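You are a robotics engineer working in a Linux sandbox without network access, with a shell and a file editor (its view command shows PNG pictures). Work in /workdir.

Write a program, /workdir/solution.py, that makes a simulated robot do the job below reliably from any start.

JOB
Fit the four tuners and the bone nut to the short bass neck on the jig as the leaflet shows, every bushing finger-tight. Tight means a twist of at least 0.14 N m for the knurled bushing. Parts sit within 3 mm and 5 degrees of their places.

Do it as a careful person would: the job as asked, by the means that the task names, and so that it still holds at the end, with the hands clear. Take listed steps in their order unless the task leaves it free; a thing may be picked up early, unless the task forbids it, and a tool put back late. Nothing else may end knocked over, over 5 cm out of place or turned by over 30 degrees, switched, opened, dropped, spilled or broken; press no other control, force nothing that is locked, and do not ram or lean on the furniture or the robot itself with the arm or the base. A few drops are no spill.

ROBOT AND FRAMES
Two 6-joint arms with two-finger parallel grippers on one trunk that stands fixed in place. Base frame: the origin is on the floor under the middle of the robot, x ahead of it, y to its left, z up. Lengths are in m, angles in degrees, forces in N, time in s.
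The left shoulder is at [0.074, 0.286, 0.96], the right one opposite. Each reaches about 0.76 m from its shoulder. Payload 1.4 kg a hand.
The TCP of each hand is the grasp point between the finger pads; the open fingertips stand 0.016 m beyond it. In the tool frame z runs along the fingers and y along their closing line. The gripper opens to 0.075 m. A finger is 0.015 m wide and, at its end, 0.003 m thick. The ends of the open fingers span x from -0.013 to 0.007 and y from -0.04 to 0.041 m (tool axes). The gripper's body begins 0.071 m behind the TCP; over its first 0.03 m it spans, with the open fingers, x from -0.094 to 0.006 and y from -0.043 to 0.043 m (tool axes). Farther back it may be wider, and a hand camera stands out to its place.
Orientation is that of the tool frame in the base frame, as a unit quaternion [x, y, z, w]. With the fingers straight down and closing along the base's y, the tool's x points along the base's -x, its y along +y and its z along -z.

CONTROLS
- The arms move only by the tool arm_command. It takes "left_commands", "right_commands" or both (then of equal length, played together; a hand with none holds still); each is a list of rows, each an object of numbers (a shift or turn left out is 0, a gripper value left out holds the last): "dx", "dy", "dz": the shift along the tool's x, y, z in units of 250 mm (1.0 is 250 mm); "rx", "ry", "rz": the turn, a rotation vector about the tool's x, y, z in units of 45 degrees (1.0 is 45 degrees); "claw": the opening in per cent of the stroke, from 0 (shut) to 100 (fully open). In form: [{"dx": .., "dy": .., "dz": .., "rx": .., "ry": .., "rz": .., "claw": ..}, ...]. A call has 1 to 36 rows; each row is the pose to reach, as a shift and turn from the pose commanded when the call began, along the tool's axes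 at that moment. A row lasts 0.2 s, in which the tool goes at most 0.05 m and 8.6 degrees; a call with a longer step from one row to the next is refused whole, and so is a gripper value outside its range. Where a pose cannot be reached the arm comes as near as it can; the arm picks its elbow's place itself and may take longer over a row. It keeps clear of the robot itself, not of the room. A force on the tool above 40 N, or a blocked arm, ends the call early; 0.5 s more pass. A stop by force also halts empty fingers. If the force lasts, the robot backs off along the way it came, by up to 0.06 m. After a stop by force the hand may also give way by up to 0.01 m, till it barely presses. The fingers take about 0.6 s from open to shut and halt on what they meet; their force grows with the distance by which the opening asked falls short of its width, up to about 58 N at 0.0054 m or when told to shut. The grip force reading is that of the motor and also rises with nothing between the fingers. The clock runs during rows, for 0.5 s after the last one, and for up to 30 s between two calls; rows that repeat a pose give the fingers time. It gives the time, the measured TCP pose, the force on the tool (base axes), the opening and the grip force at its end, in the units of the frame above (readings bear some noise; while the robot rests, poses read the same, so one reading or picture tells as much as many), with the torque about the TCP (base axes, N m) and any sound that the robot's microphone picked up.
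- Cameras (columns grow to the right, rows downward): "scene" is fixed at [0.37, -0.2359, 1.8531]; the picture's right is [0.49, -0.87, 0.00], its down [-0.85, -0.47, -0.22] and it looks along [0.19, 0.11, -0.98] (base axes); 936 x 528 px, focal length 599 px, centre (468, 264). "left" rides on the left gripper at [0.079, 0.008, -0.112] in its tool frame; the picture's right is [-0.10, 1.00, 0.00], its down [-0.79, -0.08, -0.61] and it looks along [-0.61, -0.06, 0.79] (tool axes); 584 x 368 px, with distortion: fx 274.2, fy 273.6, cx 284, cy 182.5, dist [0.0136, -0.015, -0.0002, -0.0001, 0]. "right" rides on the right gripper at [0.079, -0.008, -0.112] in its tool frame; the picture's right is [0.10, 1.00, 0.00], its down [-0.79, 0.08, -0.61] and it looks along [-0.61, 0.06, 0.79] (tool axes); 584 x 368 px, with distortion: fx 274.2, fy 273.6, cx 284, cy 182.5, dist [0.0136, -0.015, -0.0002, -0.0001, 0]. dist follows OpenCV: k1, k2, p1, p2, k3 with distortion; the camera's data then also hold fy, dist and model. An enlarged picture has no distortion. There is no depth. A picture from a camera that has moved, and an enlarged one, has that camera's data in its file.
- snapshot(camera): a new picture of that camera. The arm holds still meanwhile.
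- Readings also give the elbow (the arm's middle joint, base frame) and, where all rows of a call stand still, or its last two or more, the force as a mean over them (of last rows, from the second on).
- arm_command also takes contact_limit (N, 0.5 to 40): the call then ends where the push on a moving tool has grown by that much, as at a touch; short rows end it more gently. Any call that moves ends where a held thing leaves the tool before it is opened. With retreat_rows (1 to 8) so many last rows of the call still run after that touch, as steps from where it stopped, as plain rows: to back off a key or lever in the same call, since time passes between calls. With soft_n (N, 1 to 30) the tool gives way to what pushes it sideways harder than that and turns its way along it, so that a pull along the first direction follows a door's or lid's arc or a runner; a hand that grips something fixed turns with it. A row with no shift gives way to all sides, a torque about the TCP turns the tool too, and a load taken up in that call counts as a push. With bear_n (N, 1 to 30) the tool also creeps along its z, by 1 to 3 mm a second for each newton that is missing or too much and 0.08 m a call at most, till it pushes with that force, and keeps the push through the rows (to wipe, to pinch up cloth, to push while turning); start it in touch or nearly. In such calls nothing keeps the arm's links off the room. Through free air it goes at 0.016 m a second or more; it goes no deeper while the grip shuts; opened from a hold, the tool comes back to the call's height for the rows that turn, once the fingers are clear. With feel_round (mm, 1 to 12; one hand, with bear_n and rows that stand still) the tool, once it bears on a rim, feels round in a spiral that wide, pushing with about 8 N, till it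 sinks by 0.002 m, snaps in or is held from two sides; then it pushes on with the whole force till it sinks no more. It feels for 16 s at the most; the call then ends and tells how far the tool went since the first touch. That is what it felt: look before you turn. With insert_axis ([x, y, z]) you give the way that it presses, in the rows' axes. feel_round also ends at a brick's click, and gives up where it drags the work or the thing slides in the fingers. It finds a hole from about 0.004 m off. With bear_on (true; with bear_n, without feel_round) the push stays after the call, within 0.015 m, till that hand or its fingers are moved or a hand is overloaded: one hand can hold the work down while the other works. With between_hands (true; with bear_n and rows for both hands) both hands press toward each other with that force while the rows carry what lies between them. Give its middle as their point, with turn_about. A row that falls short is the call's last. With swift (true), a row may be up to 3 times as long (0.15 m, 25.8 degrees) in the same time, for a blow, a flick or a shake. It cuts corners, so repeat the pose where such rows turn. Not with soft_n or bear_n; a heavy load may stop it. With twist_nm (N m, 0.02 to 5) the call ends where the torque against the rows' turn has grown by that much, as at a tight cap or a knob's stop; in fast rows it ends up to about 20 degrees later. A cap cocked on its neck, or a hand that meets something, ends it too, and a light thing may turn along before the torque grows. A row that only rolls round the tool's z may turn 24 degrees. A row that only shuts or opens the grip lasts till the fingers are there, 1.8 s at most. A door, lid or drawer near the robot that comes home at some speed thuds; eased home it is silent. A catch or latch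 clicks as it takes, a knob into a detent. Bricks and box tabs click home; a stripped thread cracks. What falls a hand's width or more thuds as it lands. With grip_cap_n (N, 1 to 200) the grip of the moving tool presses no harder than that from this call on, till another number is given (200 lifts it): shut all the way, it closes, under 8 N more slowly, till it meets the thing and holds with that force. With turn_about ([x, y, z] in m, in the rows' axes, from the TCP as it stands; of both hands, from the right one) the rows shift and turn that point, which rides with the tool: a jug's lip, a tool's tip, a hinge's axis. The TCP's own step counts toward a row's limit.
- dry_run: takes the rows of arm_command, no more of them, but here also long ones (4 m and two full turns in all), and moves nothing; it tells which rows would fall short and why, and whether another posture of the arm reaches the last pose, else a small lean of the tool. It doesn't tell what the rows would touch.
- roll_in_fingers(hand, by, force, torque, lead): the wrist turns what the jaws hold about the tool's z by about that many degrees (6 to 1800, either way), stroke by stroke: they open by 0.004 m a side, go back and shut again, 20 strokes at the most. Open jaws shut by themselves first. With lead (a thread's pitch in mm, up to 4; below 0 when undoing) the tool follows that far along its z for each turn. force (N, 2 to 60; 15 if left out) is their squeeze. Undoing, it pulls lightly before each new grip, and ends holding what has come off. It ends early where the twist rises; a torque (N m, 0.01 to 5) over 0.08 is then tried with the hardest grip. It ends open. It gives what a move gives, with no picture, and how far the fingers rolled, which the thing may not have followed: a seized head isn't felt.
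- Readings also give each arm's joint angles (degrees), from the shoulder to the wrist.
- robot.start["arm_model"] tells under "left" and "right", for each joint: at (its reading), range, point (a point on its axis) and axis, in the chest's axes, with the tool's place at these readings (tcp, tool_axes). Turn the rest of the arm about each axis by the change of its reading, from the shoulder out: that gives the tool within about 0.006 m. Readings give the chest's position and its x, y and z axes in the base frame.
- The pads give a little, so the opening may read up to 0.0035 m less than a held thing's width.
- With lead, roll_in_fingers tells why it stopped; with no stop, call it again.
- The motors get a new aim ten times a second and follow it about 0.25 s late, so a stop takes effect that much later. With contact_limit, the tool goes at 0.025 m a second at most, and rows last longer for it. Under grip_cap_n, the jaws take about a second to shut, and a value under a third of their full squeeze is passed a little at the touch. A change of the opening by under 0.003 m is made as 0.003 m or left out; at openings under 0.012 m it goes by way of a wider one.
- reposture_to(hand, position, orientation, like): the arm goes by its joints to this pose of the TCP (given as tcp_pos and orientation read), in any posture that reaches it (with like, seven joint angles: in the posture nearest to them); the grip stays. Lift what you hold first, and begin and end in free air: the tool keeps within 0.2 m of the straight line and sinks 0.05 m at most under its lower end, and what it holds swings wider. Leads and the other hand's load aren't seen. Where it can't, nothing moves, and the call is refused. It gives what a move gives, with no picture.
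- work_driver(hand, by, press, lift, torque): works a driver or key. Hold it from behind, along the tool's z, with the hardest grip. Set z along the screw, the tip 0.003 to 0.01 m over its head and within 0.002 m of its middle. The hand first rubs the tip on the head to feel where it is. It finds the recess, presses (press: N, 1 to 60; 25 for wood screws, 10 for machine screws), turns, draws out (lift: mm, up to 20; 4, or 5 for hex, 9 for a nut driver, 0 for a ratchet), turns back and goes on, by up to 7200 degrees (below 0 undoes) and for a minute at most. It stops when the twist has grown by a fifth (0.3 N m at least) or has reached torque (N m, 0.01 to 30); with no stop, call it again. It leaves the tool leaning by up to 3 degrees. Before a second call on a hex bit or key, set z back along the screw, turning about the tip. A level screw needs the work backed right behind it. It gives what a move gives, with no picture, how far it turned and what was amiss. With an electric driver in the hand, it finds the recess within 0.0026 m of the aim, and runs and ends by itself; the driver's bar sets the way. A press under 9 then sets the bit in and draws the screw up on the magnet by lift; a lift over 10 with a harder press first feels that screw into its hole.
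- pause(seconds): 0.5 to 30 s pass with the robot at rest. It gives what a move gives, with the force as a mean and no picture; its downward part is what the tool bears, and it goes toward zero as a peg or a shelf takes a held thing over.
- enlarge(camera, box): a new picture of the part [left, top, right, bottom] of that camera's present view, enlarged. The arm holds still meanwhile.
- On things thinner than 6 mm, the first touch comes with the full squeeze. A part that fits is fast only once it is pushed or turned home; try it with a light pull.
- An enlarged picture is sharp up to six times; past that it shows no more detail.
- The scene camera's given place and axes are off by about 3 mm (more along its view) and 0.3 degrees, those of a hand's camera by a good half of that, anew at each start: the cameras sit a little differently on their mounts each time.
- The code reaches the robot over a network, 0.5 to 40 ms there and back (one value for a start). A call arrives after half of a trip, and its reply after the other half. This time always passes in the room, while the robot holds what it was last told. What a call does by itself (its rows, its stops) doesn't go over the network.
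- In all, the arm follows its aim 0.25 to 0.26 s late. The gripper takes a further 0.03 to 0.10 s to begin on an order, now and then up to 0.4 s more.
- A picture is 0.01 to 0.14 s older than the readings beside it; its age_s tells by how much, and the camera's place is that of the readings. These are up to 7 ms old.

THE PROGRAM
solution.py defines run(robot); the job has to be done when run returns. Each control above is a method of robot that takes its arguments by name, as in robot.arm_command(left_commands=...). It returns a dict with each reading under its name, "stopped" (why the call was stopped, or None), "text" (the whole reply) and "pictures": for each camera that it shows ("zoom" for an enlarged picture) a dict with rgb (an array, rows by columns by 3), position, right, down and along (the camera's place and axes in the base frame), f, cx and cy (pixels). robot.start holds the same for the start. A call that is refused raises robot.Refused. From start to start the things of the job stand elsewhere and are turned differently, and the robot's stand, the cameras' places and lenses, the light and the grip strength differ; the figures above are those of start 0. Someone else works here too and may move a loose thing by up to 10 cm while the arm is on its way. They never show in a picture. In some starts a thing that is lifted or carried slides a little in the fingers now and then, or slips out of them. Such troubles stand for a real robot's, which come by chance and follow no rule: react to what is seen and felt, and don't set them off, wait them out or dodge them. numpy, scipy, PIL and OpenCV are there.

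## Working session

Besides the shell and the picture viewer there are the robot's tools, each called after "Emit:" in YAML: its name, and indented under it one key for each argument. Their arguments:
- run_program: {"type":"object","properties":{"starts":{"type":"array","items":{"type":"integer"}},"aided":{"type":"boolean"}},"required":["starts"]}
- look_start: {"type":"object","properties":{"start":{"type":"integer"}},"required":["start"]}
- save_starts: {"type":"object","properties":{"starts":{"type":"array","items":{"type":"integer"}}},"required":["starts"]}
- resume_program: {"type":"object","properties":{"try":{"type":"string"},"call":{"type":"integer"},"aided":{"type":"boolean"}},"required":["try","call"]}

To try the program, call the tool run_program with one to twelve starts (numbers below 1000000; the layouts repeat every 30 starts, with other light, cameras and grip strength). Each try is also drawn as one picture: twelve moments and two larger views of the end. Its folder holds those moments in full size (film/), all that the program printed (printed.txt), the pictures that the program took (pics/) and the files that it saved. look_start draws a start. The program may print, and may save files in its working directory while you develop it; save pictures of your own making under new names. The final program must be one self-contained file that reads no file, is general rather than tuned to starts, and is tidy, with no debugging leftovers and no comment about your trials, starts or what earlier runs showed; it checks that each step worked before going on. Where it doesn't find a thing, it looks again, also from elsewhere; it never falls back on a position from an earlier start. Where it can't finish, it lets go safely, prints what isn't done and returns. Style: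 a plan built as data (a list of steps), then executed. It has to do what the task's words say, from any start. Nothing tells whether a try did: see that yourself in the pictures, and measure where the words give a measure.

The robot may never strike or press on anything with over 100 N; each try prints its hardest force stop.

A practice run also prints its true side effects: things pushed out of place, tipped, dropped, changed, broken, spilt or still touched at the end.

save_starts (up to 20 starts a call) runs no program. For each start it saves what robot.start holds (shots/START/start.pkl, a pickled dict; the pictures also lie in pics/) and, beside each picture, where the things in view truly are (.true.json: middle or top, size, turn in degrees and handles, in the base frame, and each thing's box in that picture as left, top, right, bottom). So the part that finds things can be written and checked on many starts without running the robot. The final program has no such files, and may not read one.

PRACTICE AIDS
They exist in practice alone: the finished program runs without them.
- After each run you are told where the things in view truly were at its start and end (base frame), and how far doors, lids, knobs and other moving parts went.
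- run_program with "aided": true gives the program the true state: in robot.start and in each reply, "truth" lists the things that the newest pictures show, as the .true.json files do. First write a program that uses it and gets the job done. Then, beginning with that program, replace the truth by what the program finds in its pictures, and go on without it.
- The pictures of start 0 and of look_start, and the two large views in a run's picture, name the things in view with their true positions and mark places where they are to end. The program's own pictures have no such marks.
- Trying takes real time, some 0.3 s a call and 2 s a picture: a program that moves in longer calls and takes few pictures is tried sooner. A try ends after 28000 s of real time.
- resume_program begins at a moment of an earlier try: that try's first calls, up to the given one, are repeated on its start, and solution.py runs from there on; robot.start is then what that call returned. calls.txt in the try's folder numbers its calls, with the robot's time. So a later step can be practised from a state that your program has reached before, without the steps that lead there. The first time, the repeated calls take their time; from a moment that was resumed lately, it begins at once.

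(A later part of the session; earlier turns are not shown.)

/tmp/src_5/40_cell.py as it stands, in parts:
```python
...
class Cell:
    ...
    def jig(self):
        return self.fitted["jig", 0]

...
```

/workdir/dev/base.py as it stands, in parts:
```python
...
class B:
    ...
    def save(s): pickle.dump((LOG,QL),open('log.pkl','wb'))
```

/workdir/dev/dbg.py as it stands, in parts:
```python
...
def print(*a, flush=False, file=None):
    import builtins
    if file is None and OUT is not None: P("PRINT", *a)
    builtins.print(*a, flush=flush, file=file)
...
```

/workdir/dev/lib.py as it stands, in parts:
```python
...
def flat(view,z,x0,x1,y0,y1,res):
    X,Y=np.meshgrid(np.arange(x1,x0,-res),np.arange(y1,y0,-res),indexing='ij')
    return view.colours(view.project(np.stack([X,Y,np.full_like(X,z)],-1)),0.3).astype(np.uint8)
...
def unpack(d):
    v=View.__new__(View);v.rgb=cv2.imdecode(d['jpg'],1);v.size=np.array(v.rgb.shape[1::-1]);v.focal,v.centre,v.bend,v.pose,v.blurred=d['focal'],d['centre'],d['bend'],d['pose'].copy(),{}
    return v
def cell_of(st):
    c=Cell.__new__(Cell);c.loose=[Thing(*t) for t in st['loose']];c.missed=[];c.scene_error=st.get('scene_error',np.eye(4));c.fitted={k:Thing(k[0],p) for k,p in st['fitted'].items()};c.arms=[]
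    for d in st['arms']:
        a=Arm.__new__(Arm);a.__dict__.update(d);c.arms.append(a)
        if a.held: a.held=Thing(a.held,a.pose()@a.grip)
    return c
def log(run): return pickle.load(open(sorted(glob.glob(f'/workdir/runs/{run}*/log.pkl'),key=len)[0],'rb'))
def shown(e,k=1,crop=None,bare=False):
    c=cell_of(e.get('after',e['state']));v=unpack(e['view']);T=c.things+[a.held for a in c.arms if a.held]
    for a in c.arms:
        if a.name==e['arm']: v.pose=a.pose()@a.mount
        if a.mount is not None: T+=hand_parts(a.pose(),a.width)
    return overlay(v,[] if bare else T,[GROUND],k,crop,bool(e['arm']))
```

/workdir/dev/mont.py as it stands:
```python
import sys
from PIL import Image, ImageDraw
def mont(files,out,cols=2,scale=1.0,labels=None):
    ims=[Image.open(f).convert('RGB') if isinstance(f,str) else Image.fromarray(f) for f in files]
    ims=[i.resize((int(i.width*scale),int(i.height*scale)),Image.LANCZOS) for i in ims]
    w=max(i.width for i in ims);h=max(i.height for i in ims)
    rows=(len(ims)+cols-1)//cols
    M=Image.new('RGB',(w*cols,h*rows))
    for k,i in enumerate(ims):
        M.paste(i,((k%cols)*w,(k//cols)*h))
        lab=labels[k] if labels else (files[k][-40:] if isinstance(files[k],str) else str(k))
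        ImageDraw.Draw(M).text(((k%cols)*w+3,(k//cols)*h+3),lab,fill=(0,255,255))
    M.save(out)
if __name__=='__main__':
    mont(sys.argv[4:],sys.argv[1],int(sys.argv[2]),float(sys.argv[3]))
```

View /workdir/runs/045_start162/film.png

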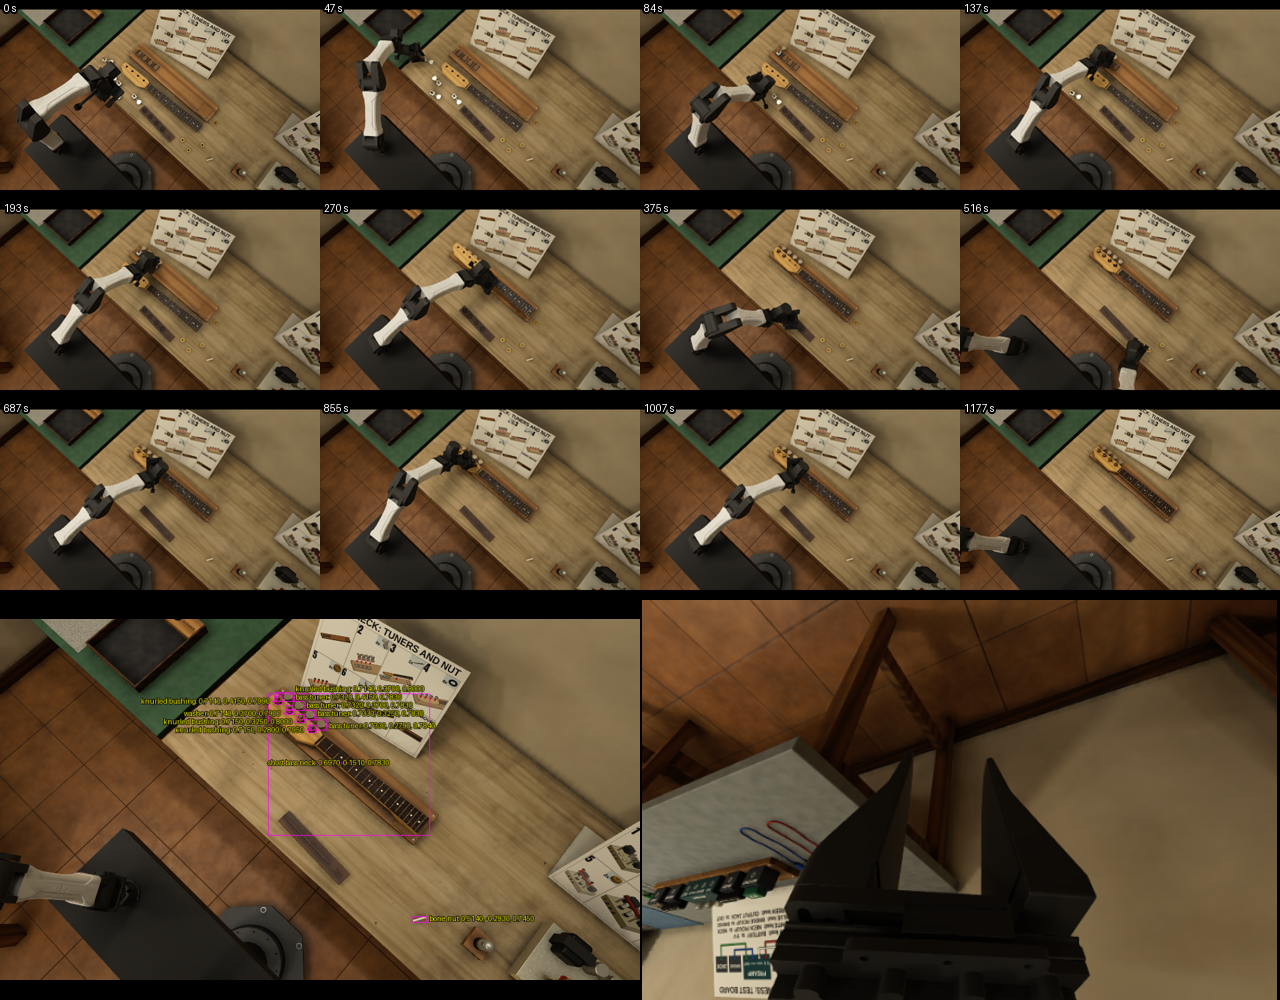

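```bash
cd /workdir; cat dev/lib.py; sed -n 500,520p runs/045_start162/log.txt | cut -c1-250; ls runs/045_start162 runs/045_start162/film
```

```text
import glob,pickle,json,time,sys
for _f in sorted(glob.glob('/workdir/src/*.py')): exec(compile(open(_f).read(),_f,'exec'))
from PIL import Image
from mont import mont
np.set_printoptions(linewidth=200,suppress=True,precision=2)
def truth(s): return json.load(open(f'/workdir/shots/{s}/pics/000_scene.true.json'))['things']
def overlay(view,things,others=(),k=1,crop=None,flip=False,spacing=4):
    im=view.rgb.clip(0,255).astype(np.uint8)
    im=cv2.resize(im,None,fx=k,fy=k,interpolation=cv2.INTER_CUBIC)
    e=Edges(view,list(things),list(others),spacing)
    if len(e.points):
        f,c=e.offsets(np.eye(4),2)
        for p,ff,cc in zip(view.project(e.points),f,c):
            col=(0,255,0) if cc>0.3 and abs(ff)<1 else (255,0,0) if cc>0.3 else (0,80,255)
            x,y=int(p[0]*k),int(p[1]*k); im[max(y-(k>1),0):y+1,max(x-(k>1),0):x+1]=col
    if crop is not None: im=im[crop[1]*k:crop[3]*k,crop[0]*k:crop[2]*k]
    return np.ascontiguousarray(im[::-1,::-1] if flip else im)
def flat(view,z,x0,x1,y0,y1,res):
    X,Y=np.meshgrid(np.arange(x1,x0,-res),np.arange(y1,y0,-res),indexing='ij')
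    return view.colours(view.project(np.stack([X,Y,np.full_like(X,z)],-1)),0.3).astype(np.uint8)
def from_truth(T):
    out=[]
    for t in T:
        c=t['centre'];n=t['name'];y=t['yaw']
        if n=='short bass neck': out.append(Thing('neck',standing(c[0],c[1],y+90)@shift(0.0175,0.2645)))
        if n=='bass tuner': out.append(Thing('tuner',standing(c[0],c[1],y+90)@shift(-0.0205)))
        if n=='washer': out.append(Thing('washer',standing(c[0],c[1],0,0.015)))
        if n=='knurled bushing': out.append(Thing('bushing',standing(c[0],c[1])))
        if n=='bone nut': out.append(Thing('nut',standing(c[0],c[1],y+90)))
    w=[t for t in out if t.kind=='washer']
    out.append(Thing('rest',standing(*w[0].place[:2],np.degrees(np.arctan2(*(w[0].place-w[-1].place)[[1,0]]))-90)))
    return out
BENCHT=Thing('bench',standing(0.6,0))
def unpack(d):
    v=View.__new__(View);v.rgb=cv2.imdecode(d['jpg'],1);v.size=np.array(v.rgb.shape[1::-1]);v.focal,v.centre,v.bend,v.pose,v.blurred=d['focal'],d['centre'],d['bend'],d['pose'].copy(),{}
    return v
def cell_of(st):
    c=Cell.__new__(Cell);c.loose=[Thing(*t) for t in st['loose']];c.missed=[];c.scene_error=st.get('scene_error',np.eye(4));c.fitted={k:Thing(k[0],p) for k,p in st['fitted'].items()};c.arms=[]
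    for d in st['arms']:
        a=Arm.__new__(Arm);a.__dict__.update(d);c.arms.append(a)
        if a.held: a.held=Thing(a.held,a.pose()@a.grip)
    return c
def log(run): return pickle.load(open(sorted(glob.glob(f'/workdir/runs/{run}*/log.pkl'),key=len)[0],'rb'))
def shown(e,k=1,crop=None,bare=False):
    c=cell_of(e.get('after',e['state']));v=unpack(e['view']);T=c.things+[a.held for a in c.arms if a.held]
    for a in c.arms:
        if a.name==e['arm']: v.pose=a.pose()@a.mount
        if a.mount is not None: T+=hand_parts(a.pose(),a.width)
    return overlay(v,[] if bare else T,[GROUND],k,crop,bool(e['arm']))
[540 1002s] STROKE f20 long w 19.8 start [-0.4 -0.   0.1] 1 trim [ 0.  -2.6  0.7] end [ 0.2 -4.1  2. ] h 0.4 twist 0.12
[542 1007s] look l [ 0.   0.1 -0.   0.  -0.  -0. ] q 0.70 n 596 cpu 0.2 el 43/51 c -11
[543 1010s] STROKE f200 short w 19.6 start [ 0.2 -0.8  0.2] 1 trim [ 0.1 -2.9  0.7] end [ 1.1 -2.1  0.3] h 0.2 twist 0.06
[545 1014s] look l [-0.  -0.3  0.  -0.   0.   0. ] q 0.69 n 568 cpu 0.2 el 42/50 c -11
[546 1020s] STROKE f20 long w 19.8 start [-1.7 -0.1 -2.3] 1 trim [-0.6 -2.9 -0.2] end [-1.6 -4.4  1. ] h 0.2 twist 0.22
[548 1025s] look l [ 0.1 -0.1  0.2 -0.   0.   0. ] q 0.66 n 529 cpu 0.2 el 44/52 c -11
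[549 1029s] STROKE f200 short w 19.1 start [ 1.4 -0.9  2.7] 1 trim [-0.  -3.3  0.9] end [ 2.3 -1.8  0.9] h 0.0 twist 0.32
[551 1032s] look l [-0.2 -0.  -0.1  0.  -0.   0. ] q 0.69 n 591 cpu 0.2 el 43/51 c -11
[552 1037s] STROKE f200 short w 17.6 start [-0.8  1.1 -0.8] 1 trim [-0.3 -2.9  0.5] end [ 3.1 -0.3 -1.9] h 0.3 twist 0.18
[554 1040s] look l [ 0.  -0.2 -0.3  0.   0.   0. ] q 0.69 n 567 cpu 0.2 el 43/51 c -11
[555 1044s]   ! stopped in row 15 (left hand): the held thing left the tool; the commanded pose is now the measured one []
[555 1044s]   HALT time_s: 1044.0 | left_tcp_pos: [0.699, 0.2753, 0.7995] | left_orientation: [-0.071, 0.878, 0.041, 0.472] | left_ft_force: [-4.4, 0.4, 3.6] | left_mean force: [-3.09, -1.27, 3.62] | left_moment: [0.0, -0.06, 0.06] | left_grip_width:
[555 1044s] STROKE f200 short w 13.9 start [ 0.9  1.6 -0.4] 1 trim [ 0.  -2.2  0.4] end [ 4.5 -0.7 -2.4] h 0.2 twist None
[556 1046s]  fingers 34.0 -> 33.9  0 N
[558 1048s] SWEEP left lean 60 yaw 42..-36
[560 1050s] look l [-0.2 -2.3 -0.3 -0.1  0.2 -0.2] q 0.32 n 439 cpu 1.5 el 74/79 c -11
[560 1050s] PRINT bushing 4 tight: the left camera does not show what it should
[562 1054s]  fingers 45.9 -> 45.8  0 N
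[574 1062s] SURVEY [('rest', 1), ('nut', 1)]
[574 1062s] SWEEP left lean 60 yaw 42..-36
[576 1071s] look l [-0.  -0.1 -0.  -0.   0.  -0. ] q 0.28 n 431 cpu 1.5 el 75/80 c -11
runs/045_start162:
calls.txt
film
film.png
log.pkl
log.txt
pics
printed.txt
sends.pkl
solution.py

runs/045_start162/film:
00_0s.png
01_47s.png
02_84s.png
03_137s.png
04_193s.png
05_270s.png
06_375s.png
07_516s.png
08_687s.png
09_855s.png
10_1007s.png
11_1177s.png
```

```bash
cd /workdir; cat dev/mont.py; cat > dev/t114.py <<'E'
from lib import *
L=log('045_start162')
es=[e for e in L if e['view'] is not None and e['tag']=='look' and e['n'] in (453,551,554,560,576)]
print([e['n'] for e in es])
ims=[shown(e,2,None,True) for e in es if e['n'] in (453,560)]+[shown(e,2) for e in es if e['n'] in (554,560)]
Image.fromarray(np.vstack([np.hstack(ims[:2]),np.hstack(ims[2:])])).resize((1752,1104)).save('/tmp/a.png')
E
cd dev; python t114.py
```

```text
import sys
from PIL import Image, ImageDraw
def mont(files,out,cols=2,scale=1.0,labels=None):
    ims=[Image.open(f).convert('RGB') if isinstance(f,str) else Image.fromarray(f) for f in files]
    ims=[i.resize((int(i.width*scale),int(i.height*scale)),Image.LANCZOS) for i in ims]
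    w=max(i.width for i in ims);h=max(i.height for i in ims)
    rows=(len(ims)+cols-1)//cols
    M=Image.new('RGB',(w*cols,h*rows))
    for k,i in enumerate(ims):
        M.paste(i,((k%cols)*w,(k//cols)*h))
        lab=labels[k] if labels else (files[k][-40:] if isinstance(files[k],str) else str(k))
        ImageDraw.Draw(M).text(((k%cols)*w+3,(k//cols)*h+3),lab,fill=(0,255,255))
    M.save(out)
if __name__=='__main__':
    mont(sys.argv[4:],sys.argv[1],int(sys.argv[2]),float(sys.argv[3]))
[453, 551, 554, 560, 576]
```

View /tmp/a.png

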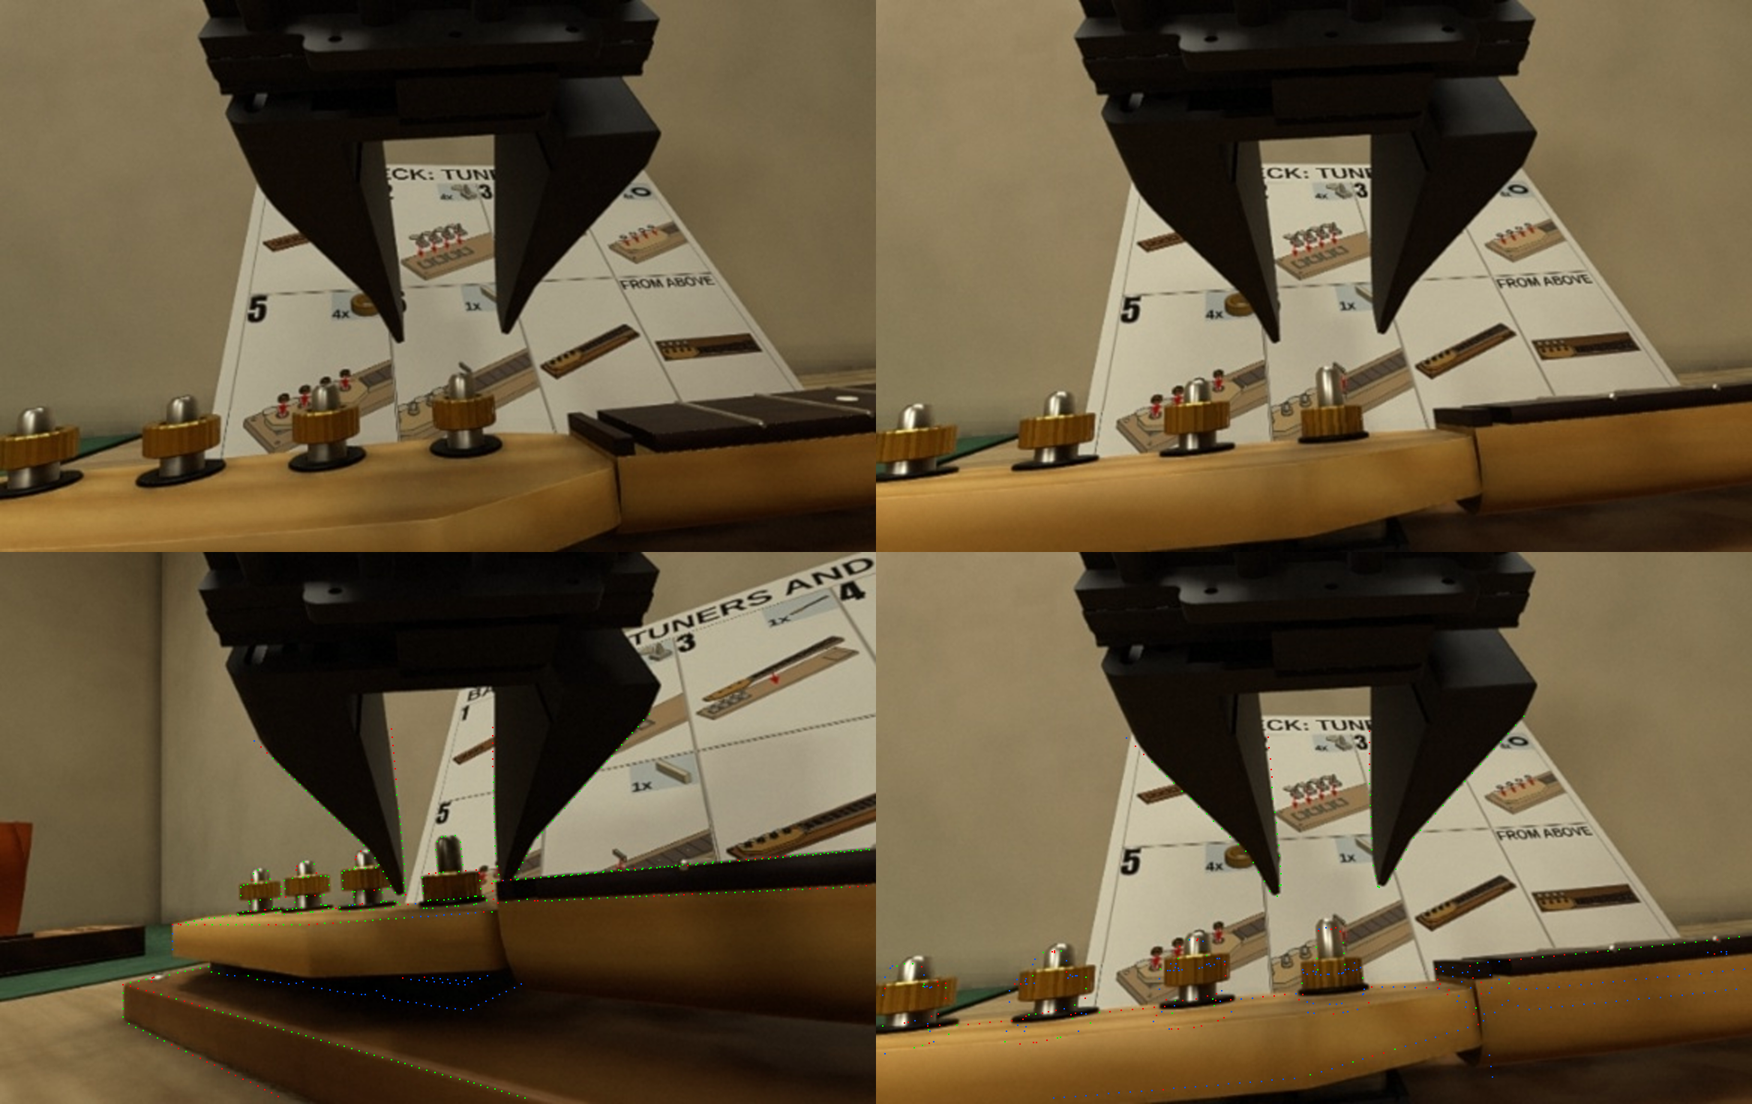

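```bash
cd /workdir; for d in runs/04[45]_*; do echo $d $(grep SWEEP $d/log.txt | head -1 | cut -d' ' -f4-); grep "STROKE f200" $d/log.txt | sed 's/trim \[[^]]*\]//' | cut -d' ' -f4,6-; done
```

```text
runs/044_start150 left lean 60 yaw 6..-36
f200 w 19.6 start [0.4 0.8 1.2] 1  end [-0.5 -3.1  0.1] h 0.0 twist 0.07
f200 w 19.6 start [-0.4 -0.3  0.1] 1  end [-0.9 -2.2 -1.1] h 0.5 twist 0.07
f200 w 19.6 start [-0.2 -1.2  0.8] 1  end [-0.8 -2.3 -0.3] h 0.4 twist 0.07
f200 w 19.2 start [-1.3 -0.4 -0.7] 1  end [-1.9 -2.  -1.7] h 0.2 twist 0.09
f200 w 19.2 start [-1.  -0.3  1. ] 1  end [-1.9 -3.2 -0.3] h 0.1 twist 0.24
f200 w 19.2 start [-0.  -0.3 -0.1] 1  end [-0.8 -4.  -1.3] h 0.1 twist 0.54
runs/044_start151 left lean 48 yaw 60..-54
f200 w 19.6 start [ 0.3 -0.2  0.2] 1  end [ 0.1 -0.7 -0.4] h -0.0 twist 0.12
f200 w 19.2 start [ 0.7 -1.   1.9] 1  end [-0.1 -1.3  0.5] h 0.1 twist 0.38
f200 w 19.2 start [-0.4  1.6  0.3] 1  end [ 0.9 -0.2 -0.4] h -0.1 twist 0.29
runs/044_start152 left lean 52 yaw 60..-60
f200 w 19.4 start [ 0.1 -0.7  0.2] 1  end [-0.2 -0.9 -1.5] h 0.3 twist 0.10
f200 w 19.2 start [0.6 1.5 1.8] 1  end [2.1 0.  0.5] h 0.1 twist 0.30
f200 w 19.7 start [-0.5  0.6 -2.2] 1  end [-0.1 -1.4 -2.7] h -0.0 twist 0.23
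runs/044_start154 left lean 48 yaw 54..-60
f200 w 19.3 start [0.4 0.6 0.3] 1  end [ 0.6 -0.9 -2.2] h 0.2 twist 0.01
f200 w 19.3 start [-0.3 -0.4  2.5] 1  end [ 0.8 -0.5 -0.2] h -0.0 twist 0.31
f200 w 19.2 start [-1.  -1.4 -2.8] 1  end [-2.4 -1.8 -3.9] h 0.0 twist 0.22
f200 w 19.3 start [-0.3 -0.5 -0.3] 1  end [-0.6 -1.6 -1.3] h 0.0 twist 0.23
f200 w 19.3 start [-0.2 -0.1 -1.3] 1  end [-1.1 -1.6 -2.6] h 0.1 twist 0.22
f200 w 19.3 start [-1.5 -0.2 -0.4] 1  end [-0.4 -1.4 -2.1] h -0.0 twist 0.16
f200 w 19.3 start [ 0.3  0.2 -0.6] 1  end [-0.5 -1.3 -2.2] h 0.1 twist 0.14
f200 w 19.3 start [-0.4  0.9  0.1] 1  end [-0.3 -1.5 -1.6] h 0.0 twist 0.14
f200 w 19.5 start [ 0.3  0.  -0.2] 1  end [-0.5 -1.  -1.6] h 0.0 twist 0.19
f200 w 19.5 start [ 0.5  0.2 -0.4] 1  end [-1.4 -1.8 -3.1] h -0.5 twist 0.20
f200 w 19.5 start [-2.9 -0.1 -0. ] 1  end [-0.2 -1.8 -1.3] h 0.4 twist 0.20
f200 w 19.5 start [ 0.2 -0.   0.2] 1  end [ 0.1 -1.3 -0.9] h 0.0 twist 0.24
f200 w 19.5 start [-0.3 -0.6 -0.8] 1  end [-1.1 -1.5 -2.2] h 0.1 twist 0.20
f200 w 19.6 start [0.3 0.3 0.6] 1  end [-0.2 -1.5 -0.9] h 0.0 twist 0.23
f200 w 19.5 start [-0.4 -0.3 -2. ] 1  end [-0.9 -1.8 -3.6] h -0.2 twist 0.26
f200 w 19.3 start [0.8 0.  1.1] 1  end [-0.2 -1.6 -0.6] h -0.1 twist 0.46
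runs/044_start156 left lean 52 yaw 42..-42
f200 w 19.2 start [-0.  -0.3 -0.7] 1  end [-1.4 -0.7 -2.7] h 0.1 twist 0.27
f200 w 19.8 start [-0.1  0.  -1.4] 1  end [ 0.4 -0.8 -1.5] h 0.5 twist 0.37
runs/044_start158 left lean 52 yaw 36..-48
f200 w 21.8 start [-0.3 -0.3 -0.2] 1  end [-0.4 -1.   0.8] h -0.2 twist 0.04
f200 w 19.8 start [ 0.2 -0.3 -1.4] 1  end [ 0.2 -1.1 -1.2] h 0.1 twist 0.19
f200 w 19.5 start [1.  1.2 0.3] 1  end [-0.3 -1.3 -1. ] h -0.2 twist 0.15
f200 w 19.5 start [ 0.7  0.5 -0. ] 1  end [ 1.5 -1.4 -0.7] h -0.2 twist 0.46
f200 w 19.5 start [ 0.4 -1.4 -0. ] 1  end [ 0.9 -1.3 -1.2] h -0.2 twist 0.46
runs/044_start160 left lean 48 yaw 66..-42
f200 w 19.2 start [ 0.7 -0.1  1. ] 1  end [ 0.8 -0.8 -0.2] h 0.4 twist 0.08
f200 w 19.2 start [ 0.3 -0.5 -0.3] 1  end [ 1.2 -0.4 -0.7] h 0.0 twist 0.45
f200 w 19.6 start [-1.6 -0.1 -1.8] 1  end [ 0.  -1.  -2.6] h -0.1 twist 0.19
f200 w 19.6 start [1.1 0.1 1. ] 1  end [ 0.8 -0.9 -0.7] h -0.1 twist 0.21
f200 w 19.6 start [-0.3  1.1 -0.4] 1  end [ 1.4 -0.2 -1.3] h -0.2 twist 0.23
runs/044_start161 left lean 60 yaw 36..-36
f200 w 19.1 start [-0.6 -1.2 -0.5] 1  end [-0.7 -0.2 -0.4] h 0.2 twist 0.36
f200 w 19.7 start [-0.2  0.7 -0.7] 1  end [-1.4 -0.2 -0.4] h 0.3 twist 0.33
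runs/044_start163 left lean 48 yaw 72..-72
f200 w 19.4 start [-0.1 -0.3  0.6] 1  end [ 0.4 -1.5 -1. ] h 0.1 twist 0.17
f200 w 19.8 start [-0.7 -2.  -2.1] 1  end [-0.3 -2.4 -2.5] h 0.3 twist 0.35
f200 w 19.4 start [-0.7 -1.2 -1.9] 1  end [ 0.9 -0.4 -2.4] h 0.2 twist 0.38
runs/044_start165 left lean 52 yaw 48..-30
f200 w 19.4 start [1.  0.6 0. ] 1  end [ 0.8 -0.9 -1.6] h 0.2 twist 0.56
f200 w 19.0 start [-2.3 -1.6 -3. ] 1  end [-2.5 -1.9 -3.6] h 0.5 twist 0.42
runs/044_start17 left lean 60 yaw 36..-42
f200 w 19.7 start [0.4 0.8 0.2] 1  end [ 0.1 -0.7 -1.3] h 0.4 twist 0.09
f200 w 19.7 start [ 0.7 -0.4  0.7] 1  end [-1.5 -2.3 -1.2] h 0.1 twist 0.33
f200 w 19.5 start [-1.3 -0.9 -1.3] 1  end [ 0.2 -2.  -1.6] h 0.6 twist 0.53
runs/044_start44 left lean 48 yaw 54..-54
f200 w 19.5 start [ 0.6 -0.1  0.1] 1  end [-0.9 -0.3 -0.9] h 0.1 twist 0.18
f200 w 19.8 start [-1.2  0.1 -1.9] 1  end [-1.2 -0.5 -1.5] h 0.5 twist 0.37
f200 w 19.5 start [ 0.3  0.2 -1.6] 1  end [-0.5 -0.7 -1.7] h 0.2 twist 0.49
runs/045_start151 left lean 48 yaw 60..-54
f200 w 19.6 start [-0.2  0.1  0.1] 1  end [ 0.8 -0.6 -0.6] h -0.0 twist 0.12
f200 w 19.2 start [1.6 1.8 2.3] 1  end [1.6 0.3 0.7] h -0.1 twist 0.36
f200 w 19.4 start [ 0.6 -1.1 -1.1] 1  end [ 1.5 -0.3 -1.4] h -0.2 twist 0.16
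f200 w 19.6 start [-2.  -0.4 -0.6] 1  end [ 1.8 -0.2 -0.4] h -0.2 twist 0.46
runs/045_start153 left lean 44 yaw 78..-54
f200 w 19.5 start [0.1 0.5 0.7] 1  end [ 1.2  0.2 -0. ] h 0.0 twist 0.21
f200 w 19.2 start [2.1 1.6 1. ] 3  end [ 1.2  0.1 -0.1] h -0.1 twist 0.37
f200 w 19.6 start [ 2.5 -0.7  1.1] 1  end [1.9 0.5 0.1] h 0.1 twist 0.41
runs/045_start155 left lean 52 yaw 54..-36
f200 w 19.6 start [-1.3  0.2 -0.9] 1  end [-0.4 -1.2 -2.3] h 0.4 twist 0.05
f200 w 19.2 start [0.3 0.1 1.1] 1  end [ 1.4 -0.7 -0.1] h -0.2 twist 0.32
f200 w 19.6 start [-0.  -0.3 -0.9] 1  end [ 0.5 -1.3 -1.1] h 0.4 twist 0.20
f200 w 19.6 start [-0.3  0.7 -1.6] 1  end [-0.6 -2.  -1.6] h 0.2 twist 0.37
runs/045_start157 left lean 40 yaw 72..-72
f200 w 19.5 start [-1.2  0.  -0.2] 1  end [-0.2 -0.5 -1.9] h 0.1 twist 0.23
f200 w 19.8 start [ 0.4 -0.8 -0.8] 1  end [-0.8 -1.6 -1.5] h 0.5 twist 0.36
f200 w 12.7 start [-1.  -1.1 -2.8] 1  end [-7.4 -4.7 -7.3] h 0.3 twist None
f200 w 19.5 start [ 1.7 -1.6  1.2] 1  end [-0.7 -1.2 -0.4] h 0.2 twist 0.31
runs/045_start158 left lean 52 yaw 36..-48
f200 w 19.2 start [ 0.  -0.6 -0.2] 1  end [-0.1 -1.  -0.8] h 0.1 twist 0.06
f200 w 19.5 start [-1.7  1.  -1.1] 1  end [-1.4 -1.9 -1.5] h -0.0 twist 0.17
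f200 w 19.5 start [-0.4 -0.3 -0.2] 1  end [ 0.2 -1.5  0.1] h -0.1 twist 0.40
f200 w 19.5 start [ 0.9 -0.3  1. ] 1  end [ 2.2 -1.4  0.1] h -0.2 twist 0.47
runs/045_start159 left lean 52 yaw 24..-48
f200 w 19.5 start [-1.7 -0.3  1.2] 1  end [-1.6 -0.6  0.7] h 0.8 twist 0.06
f200 w 19.1 start [ 0.1  0.6 -0.9] 1  end [ 0.2 -0.1 -2.5] h -0.4 twist 0.16
f200 w 19.5 start [-1.   0.2  0.1] 3  end [-1.4 -2.2 -0.1] h 0.3 twist 0.21
f200 w 19.1 start [-1.6 -1.7 -0.9] 1  end [-1.  -1.6 -1.3] h 0.0 twist 0.46
f200 w 19.9 start [-0.  -0.4 -1.5] 1  end [ 0.6 -0.8 -1.7] h -0.0 twist 0.39
runs/045_start162 left lean 60 yaw 42..-36
f200 w 19.6 start [ 0.2 -0.8  0.2] 1  end [ 1.1 -2.1  0.3] h 0.2 twist 0.06
f200 w 19.1 start [ 1.4 -0.9  2.7] 1  end [ 2.3 -1.8  0.9] h 0.0 twist 0.32
f200 w 17.6 start [-0.8  1.1 -0.8] 1  end [ 3.1 -0.3 -1.9] h 0.3 twist 0.18
f200 w 13.9 start [ 0.9  1.6 -0.4] 1  end [ 4.5 -0.7 -2.4] h 0.2 twist None
runs/045_start164
runs/045_start166 left lean 44 yaw 78..-66
f200 w 19.6 start [ 1.2  0.7 -0.5] 1  end [ 0.8 -0.3 -2.3] h 0.1 twist 0.12
f200 w 19.3 start [-0.7  1.2  0.7] 1  end [ 1.2  0.3 -0. ] h 0.2 twist 0.31
f200 w 19.6 start [-1.1 -1.8 -2. ] 1  end [-0.5 -1.4 -2.7] h -0.0 twist 0.13
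f200 w 19.3 start [-0.2 -0.9  0.1] 1  end [ 0.5 -0.1 -1. ] h 0.1 twist 0.49
runs/045_start167 left lean 52 yaw 42..-36
f200 w 19.5 start [-0.1  0.1 -0. ] 1  end [ 0.  -0.7 -0.5] h 0.4 twist 0.05
f200 w 19.9 start [0.5 0.3 0.2] 1  end [ 0.2 -1.1  0. ] h 0.2 twist 0.28
f200 w 19.5 start [-0.7  1.6  0.1] 1  end [ 1.2 -0.3 -0.3] h 0.1 twist 0.51
runs/045_start168 left lean 60 yaw 36..-48
f200 w 19.2 start [-1.7  1.1  1.4] 1  end [-1.6 -0.5 -1.5] h 0.4 twist 0.31
f200 w 11.4 start [ 0.9  1.1 -1. ] 1  end [ 3.3  3.4 -3.7] h 0.7 twist None
f200 w 14.0 start [ 2.2  1.6 -0.2] 2  end [ 3.9  0.9 -3.9] h 0.0 twist None
f200 w 19.8 start [-1.2 -0.5  0.6] 1  end [-1.  -0.4 -0.9] h 0.4 twist 0.26
runs/045_start169 left lean 52 yaw 66..-54
f200 w 19.6 start [-0.  -0.2  1. ] 1  end [-0.8  0.  -2.4] h 0.4 twist 0.07
f200 w 19.3 start [-0.2 -0.6  0.2] 1  end [-0.5 -1.  -2.6] h -0.2 twist 0.52
f200 w 19.3 start [-0.3 -0.3 -0.2] 1  end [-0.1 -0.6 -1.8] h 0.3 twist 0.25
```

```bash
cd /workdir; ls runs | wc -l; for d in runs/*; do [ -f $d/printed.txt ] && grep -H -E "left the tool|slipped|not seen in the fingers" $d/printed.txt | cut -c1-110; done; echo; for r in $(ls runs | cut -d_ -f1 | sort -u | tail -16); do echo -n "$r: $(ls -d runs/${r}_* | wc -l)  "; done
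```

```text
135
runs/020_start1/printed.txt:<run_path>.Setback: the left arm was stopped: stopped in row 12 (left hand): the h
runs/022_start1/printed.txt:<run_path>.Setback: the left arm was stopped: stopped in row 13 (left hand): the h
runs/024_start2/printed.txt:the neck over the posts: the left arm was stopped: stopped in row 7 (left hand): t
runs/035_start2/printed.txt:tuner 2 in its pocket: the left arm was stopped: stopped in row 10 (left hand): th
runs/035_start2/printed.txt:washer 1 on its post: the left arm was stopped: stopped in row 4 (left hand): the 
runs/036_start41/printed.txt:round 2 the left arm was stopped: stopped in row 7 (left hand): the held thing le
runs/042_start19/printed.txt:tuner 3 in its pocket: the left arm was stopped: stopped in row 9 (left hand): th
runs/042_start44/printed.txt:the neck over the posts: the neck is not seen in the fingers
runs/042_start44/printed.txt:the neck over the posts: the neck is not seen in the fingers
runs/042_start44/printed.txt:the neck over the posts: the left arm was stopped: stopped in row 1 (left hand): 
runs/042_start76/printed.txt:the neck over the posts: the left arm was stopped: stopped in row 7 (left hand): 
runs/042_start97/printed.txt:washer 3 on its post: the left arm was stopped: stopped in row 1 (left hand): the
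runs/044_start158/printed.txt:the neck over the posts: the left arm was stopped: stopped in row 10 (left hand)
runs/045_start164/printed.txt:tuner 3 in its pocket: the left arm was stopped: stopped in row 12 (left hand): 

026: 8  027: 1  028: 1  029: 2  030: 2  031: 3  032: 8  033: 1  034: 8  035: 6  036: 8  041: 8  042: 10  043: 1  044: 12  045: 12  
```

```bash
cd /workdir; grep -v " look l" runs/045_start164/log.txt | sed -n '28,100p' | cut -c1-220
```

```text
[64 103s]  refit tuner [ 0.2  0.  -0.4 -0.2 -0.2  0.4] q 0.74 n 86 at [  2.9 -44.8  32.3]
[64 103s]  settle [-0.8 -0.1 -1.3  0.   0.4 -0.1]
[65 106s]  press [ -2.9  -0.8 -13.5  -0.1   1.2  -0.1] of 14.3 F [-2.2, 0.1, 1.4] part [657.  317.6  18.6]
[66 106s]  refit tuner [-0.1  0.1 -0.4  0.1  0.   0.6] q 0.83 n 74 at [ -1.  -45.2  18.5]
[68 109s]  fingers 30.0 -> 30.0  0 N
[70 111s]  refit tuner [-0.  -0.1 -0.   0.2  0.   0.4] q 0.73 n 102 at [ -0.  -45.1  18. ]
[70 111s]  accept tuner [-0.  -0.1 -0.   0.2  0.   0.4] True
[70 111s] STEP tuner 3 in its pocket
[70 111s] LEG tuner left 418,202 y-100 l36 -> 654,271 y30 l36 w 11.8 tilt 0.0 last cost 0.7 cpu 2.9
[72 118s]  refit tuner [ 0.3 -0.1 -0.   0.  -0.  -0.5] q 0.56 n 131 at [-240.1 -165.4   -0. ]
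[73 120s]  settle [ 3.8 -5.3  3.4 -1.  -0.6 -0.9] -> [ 1.3  0.3  2.8 -0.3  0.3 -0.1] 1 steps 
[75 122s]  refit tuner [ 0.   0.2 -0.  -0.  -0.   0. ] q 0.51 n 131 at [-240.1 -165.2   -0. ]
[79 127s]  settle [ 0.8  0.8 -4.  -0.2  0.9 -0. ] -> [ 0.3 -0.2  0.6  0.8  0.6 -0.2] 4 steps 
[80 129s]  fingers 4.8 -> 10.8  34 N
[82 134s]   ! stopped in row 12 (left hand): the held thing left the tool; the commanded pose is now the measured one []
[82 134s]   HALT time_s: 134.1 | left_tcp_pos: [0.5516, 0.2583, 0.8358] | left_orientation: [0.273, 0.949, 0.023, 0.158] | left_ft_force: [-0.7, 0.1, -0.4] | left_moment: [0.0, -0.01, 0.05] | left_grip_width: 0.0039 | le
[82 134s] PRINT tuner 3 in its pocket: the left arm was stopped: stopped in row 12 (left hand): the held thing left the tool; the commanded pose is now the measured one
[84 136s]  fingers 15.9 -> 15.9  0 N
[89 146s] ABOVE tuner False q 0.23 n 189
[113 238s] look r [-9.   1.7  0.1  2.7  0.6 -4.2] q 0.80 n 577 cpu 0.8 el 85/88 c -5
[115 241s] look r [ 1.3 -1.1  0.3 -0.1 -0.2 -0.1] q 0.79 n 894 cpu 0.6 el 90/92 c -5
[117 245s] look r [ 0.6 -0.5  0.6  0.2 -0.  -0. ] q 0.81 n 881 cpu 0.8 el 92/95 c -4
[119 248s] look r [ 0.4  0.1 -0.3 -0.  -0.1 -0.1] q 0.87 n 433 cpu 0.3 el 99/101 c -5
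[121 260s] look r [-0.8  0.  -0.2 -0.   0.   0. ] q 0.79 n 862 cpu 0.6 el 60/64 c -5
[123 272s] look r [ 1.  -1.2  0.4  0.  -0.2 -0.3] q 0.82 n 786 cpu 0.6 el 100/102 c -6
[125 286s] look r [-0.   0.5  0.6  0.   0.   0.1] q 0.88 n 753 cpu 0.4 el 60/64 c -5
[127 293s] look r [-0.2 -0.6 -0.4 -0.1  0.  -0.1] q 0.83 n 414 cpu 0.3 el 101/102 c -6
[129 303s] look r [ 0.1  0.   0.1 -0.  -0.   0. ] q 0.92 n 268 cpu 0.2 el 63/65 c -6
[129 303s] SURVEY [('bushing', 4), ('washer', 4), ('neck', 1), ('rest', 1), ('tuner', 1), ('nut', 1)]
[129 303s] LEG tuner left 402,416 y37 l32 -> 654,273 y0 l32 w 11.8 tilt 0.0 last cost 0.6 cpu 2.6
[132 318s]  refit tuner [ 0.1  0.9  0.  -0.   0.  -0.4] q 0.47 n 113 at [-252.4   56.    -0. ]
[133 319s]  settle [ 1.7  3.7  5.1  0.9 -0.6  0. ] -> [ 1.3  1.5  3.6 -0.1 -0.6 -0.3] 1 steps 
[135 321s]  refit tuner [ 0.7  0.1 -0.  -0.   0.  -0.1] q 0.54 n 117 at [-251.7   56.1   -0. ]
[141 328s]  settle [ 3.9  1.1 -3.9 -0.2 -0.5 -0.5] -> [ 0.3  0.5 -0.3  0.7  0.4  0.3] 6 steps 
[142 331s]  fingers 4.8 -> 10.8  35 N
[145 336s]  refit tuner [ 0.1  0.1  0.1 -0.4  0.1 -0.1] q 0.65 n 95 at [  1.4 -86.1  50.7]
[147 339s]  settle [  5.9  -4.3 -19.7  -0.1  -1.3  -0.3] -> [ 0.2 -0.2 -3.1  1.  -0.   0.3] 2 steps 
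[148 339s]  refit tuner [-0.   0.1 -0.3 -0.   0.1  0.1] q 0.75 n 92 at [  2.8 -90.   33.6]
[148 339s]  settle [-0.2 -0.2 -2.6  0.9 -0.5  0.1]
[149 341s]  press [-3.4  0.1 -9.2  0.   1.  -0. ] of 15.6 F [-3.9, -0.1, 3.6] part [656.6 273.4  24.3]
[150 341s]  refit tuner [ 0.1  0.1 -0.2  0.  -0.2  0.1] q 0.79 n 92 at [ -1.1 -89.8  24.4]
[152 343s]  refit tuner [-0.  -0.  -0.3 -0.  -0.1  0.1] q 0.78 n 74 at [  0.3 -89.7  17.3]
[154 346s]  fingers 30.0 -> 29.7  0 N
[156 348s]  refit tuner [-0.1  0.4 -0.1  0.1  0.1  0. ] q 0.81 n 100 at [ -0.1 -89.6  17.9]
[156 348s]  accept tuner [-0.1  0.4 -0.1  0.1  0.1  0. ] True
[156 348s] STEP tuner 4 in its pocket
[156 348s] PRINT tuner 4 in its pocket: no loose tuner is to be seen
[158 351s]  fingers 41.7 -> 41.7  0 N
[162 360s] ABOVE tuner False q 0.18 n 202
[175 383s] SURVEY [('bushing', 4), ('washer', 4), ('neck', 1), ('rest', 1), ('nut', 1), ('tuner', 1)]
[175 383s] LEG tuner left 481,242 y14 l0 -> 472,238 y-114 l0 w 11.8 tilt 0 stage cost 3.7 cpu 6.7
[177 392s]  refit tuner [0. 0. 0. 0. 0. 0.] q 0.21 n 121 at [-179.2 -122.     0. ]
[177 392s] PRINT tuner 4 in its pocket: the tuner is not where it was
[179 396s]  fingers 45.6 -> 45.6  0 N
[183 404s] ABOVE tuner False q 0.25 n 192
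[196 435s] SURVEY [('bushing', 4), ('washer', 4), ('neck', 1), ('rest', 1), ('nut', 1), ('tuner', 1)]
[196 435s] LEG none tuner [0.7 0.3 0.7] 1.4787793334710982e-06
[196 435s] PRINT tuner 4 in its pocket: no arm can take the tuner where it has to go
[198 443s]  fingers 75.0 -> 74.7  0 N
[202 451s] ABOVE tuner False q 0.18 n 201
[215 483s] SURVEY [('bushing', 4), ('washer', 4), ('neck', 1), ('rest', 1), ('nut', 1), ('tuner', 1)]
[215 483s] LEG none tuner [0.7 0.3 0.7] 8.537736462515939e-07
[215 483s] PRINT tuner 4 in its pocket: no arm can take the tuner where it has to go
[217 491s]  fingers 75.0 -> 74.7  0 N
[221 499s] ABOVE tuner False q 0.18 n 200
[234 530s] SURVEY [('bushing', 4), ('washer', 4), ('neck', 1), ('rest', 1), ('nut', 1), ('tuner', 1)]
[234 530s] LEG none tuner [0.7 0.3 0.7] 1.4787793334710982e-06
[234 530s] PRINT tuner 4 in its pocket: no arm can take the tuner where it has to go
[236 538s]  fingers 75.0 -> 74.7  0 N
[240 546s] ABOVE tuner False q 0.17 n 199
[253 577s] SURVEY [('bushing', 4), ('washer', 4), ('neck', 1), ('rest', 1), ('nut', 1), ('tuner', 1)]
[253 577s] LEG none tuner [0.7 0.3 0.7] 1.7075472925031877e-06
[253 577s] PRINT tuner 4 in its pocket: no arm can take the tuner where it has to go
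```

```bash
cd /workdir; cat runs/035_start2/printed.txt | cut -c1-150; echo; cat runs/042_start19/printed.txt | cut -c1-150; cat > dev/t115.py <<'E'
from lib import *
ims=[]
for run,k in (('035_start2',1),('042_start19',1),('045_start164',1),('045_start164',2)):
    L=log(run); ps=[e for e in L if e['tag']=='panorama']; print(run,[e['n'] for e in ps])
    e=ps[min(k,len(ps)-1)]; v=unpack(e['view']); c=cell_of(e['state']); j=c.jig.place
    ims.append(flat(v,0.745,j[0]-0.32,j[0]+0.08,j[1]-0.35,j[1]+0.15,0.0006))
mont(ims,'/tmp/a.png',2,1,list('abcd'))
E
cd dev; python t115.py
```

```text
tuner 2 in its pocket: the left arm was stopped: stopped in row 10 (left hand): the held thing left the tool; the commanded pose is now the measured o
washer 1 on its post: the left arm was stopped: stopped in row 4 (left hand): the held thing left the tool; the commanded pose is now the measured one
washer 1 on its post: no arm can take the washer where it has to go
washer 1 on its post: no arm can take the washer where it has to go
washer 1 on its post: no arm can take the washer where it has to go
washer 1 on its post: no arm can take the washer where it has to go
washer 1 on its post: no arm can take the washer where it has to go

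tuner 3 in its pocket: the left arm was stopped: stopped in row 9 (left hand): the held thing left the tool; the commanded pose is now the measured on
tuner 3 in its pocket: the tuner does not go into its place
tuner 4 in its pocket: the tuner is not where it was
tuner 4 in its pocket: the tuner is not where it was
tuner 4 in its pocket: the tuner is not where it was
tuner 4 in its pocket: the fingers missed the tuner
tuner 4 in its pocket: the tuner is not where it was
tuner 4 in its pocket: the tuner is not where it was
035_start2 [12, 73, 267, 277, 287, 297, 307]
042_start19 [14, 111, 527, 809, 834, 855, 908, 933]
045_start164 [14, 98, 171, 192, 211, 230, 249]
045_start164 [14, 98, 171, 192, 211, 230, 249]
```

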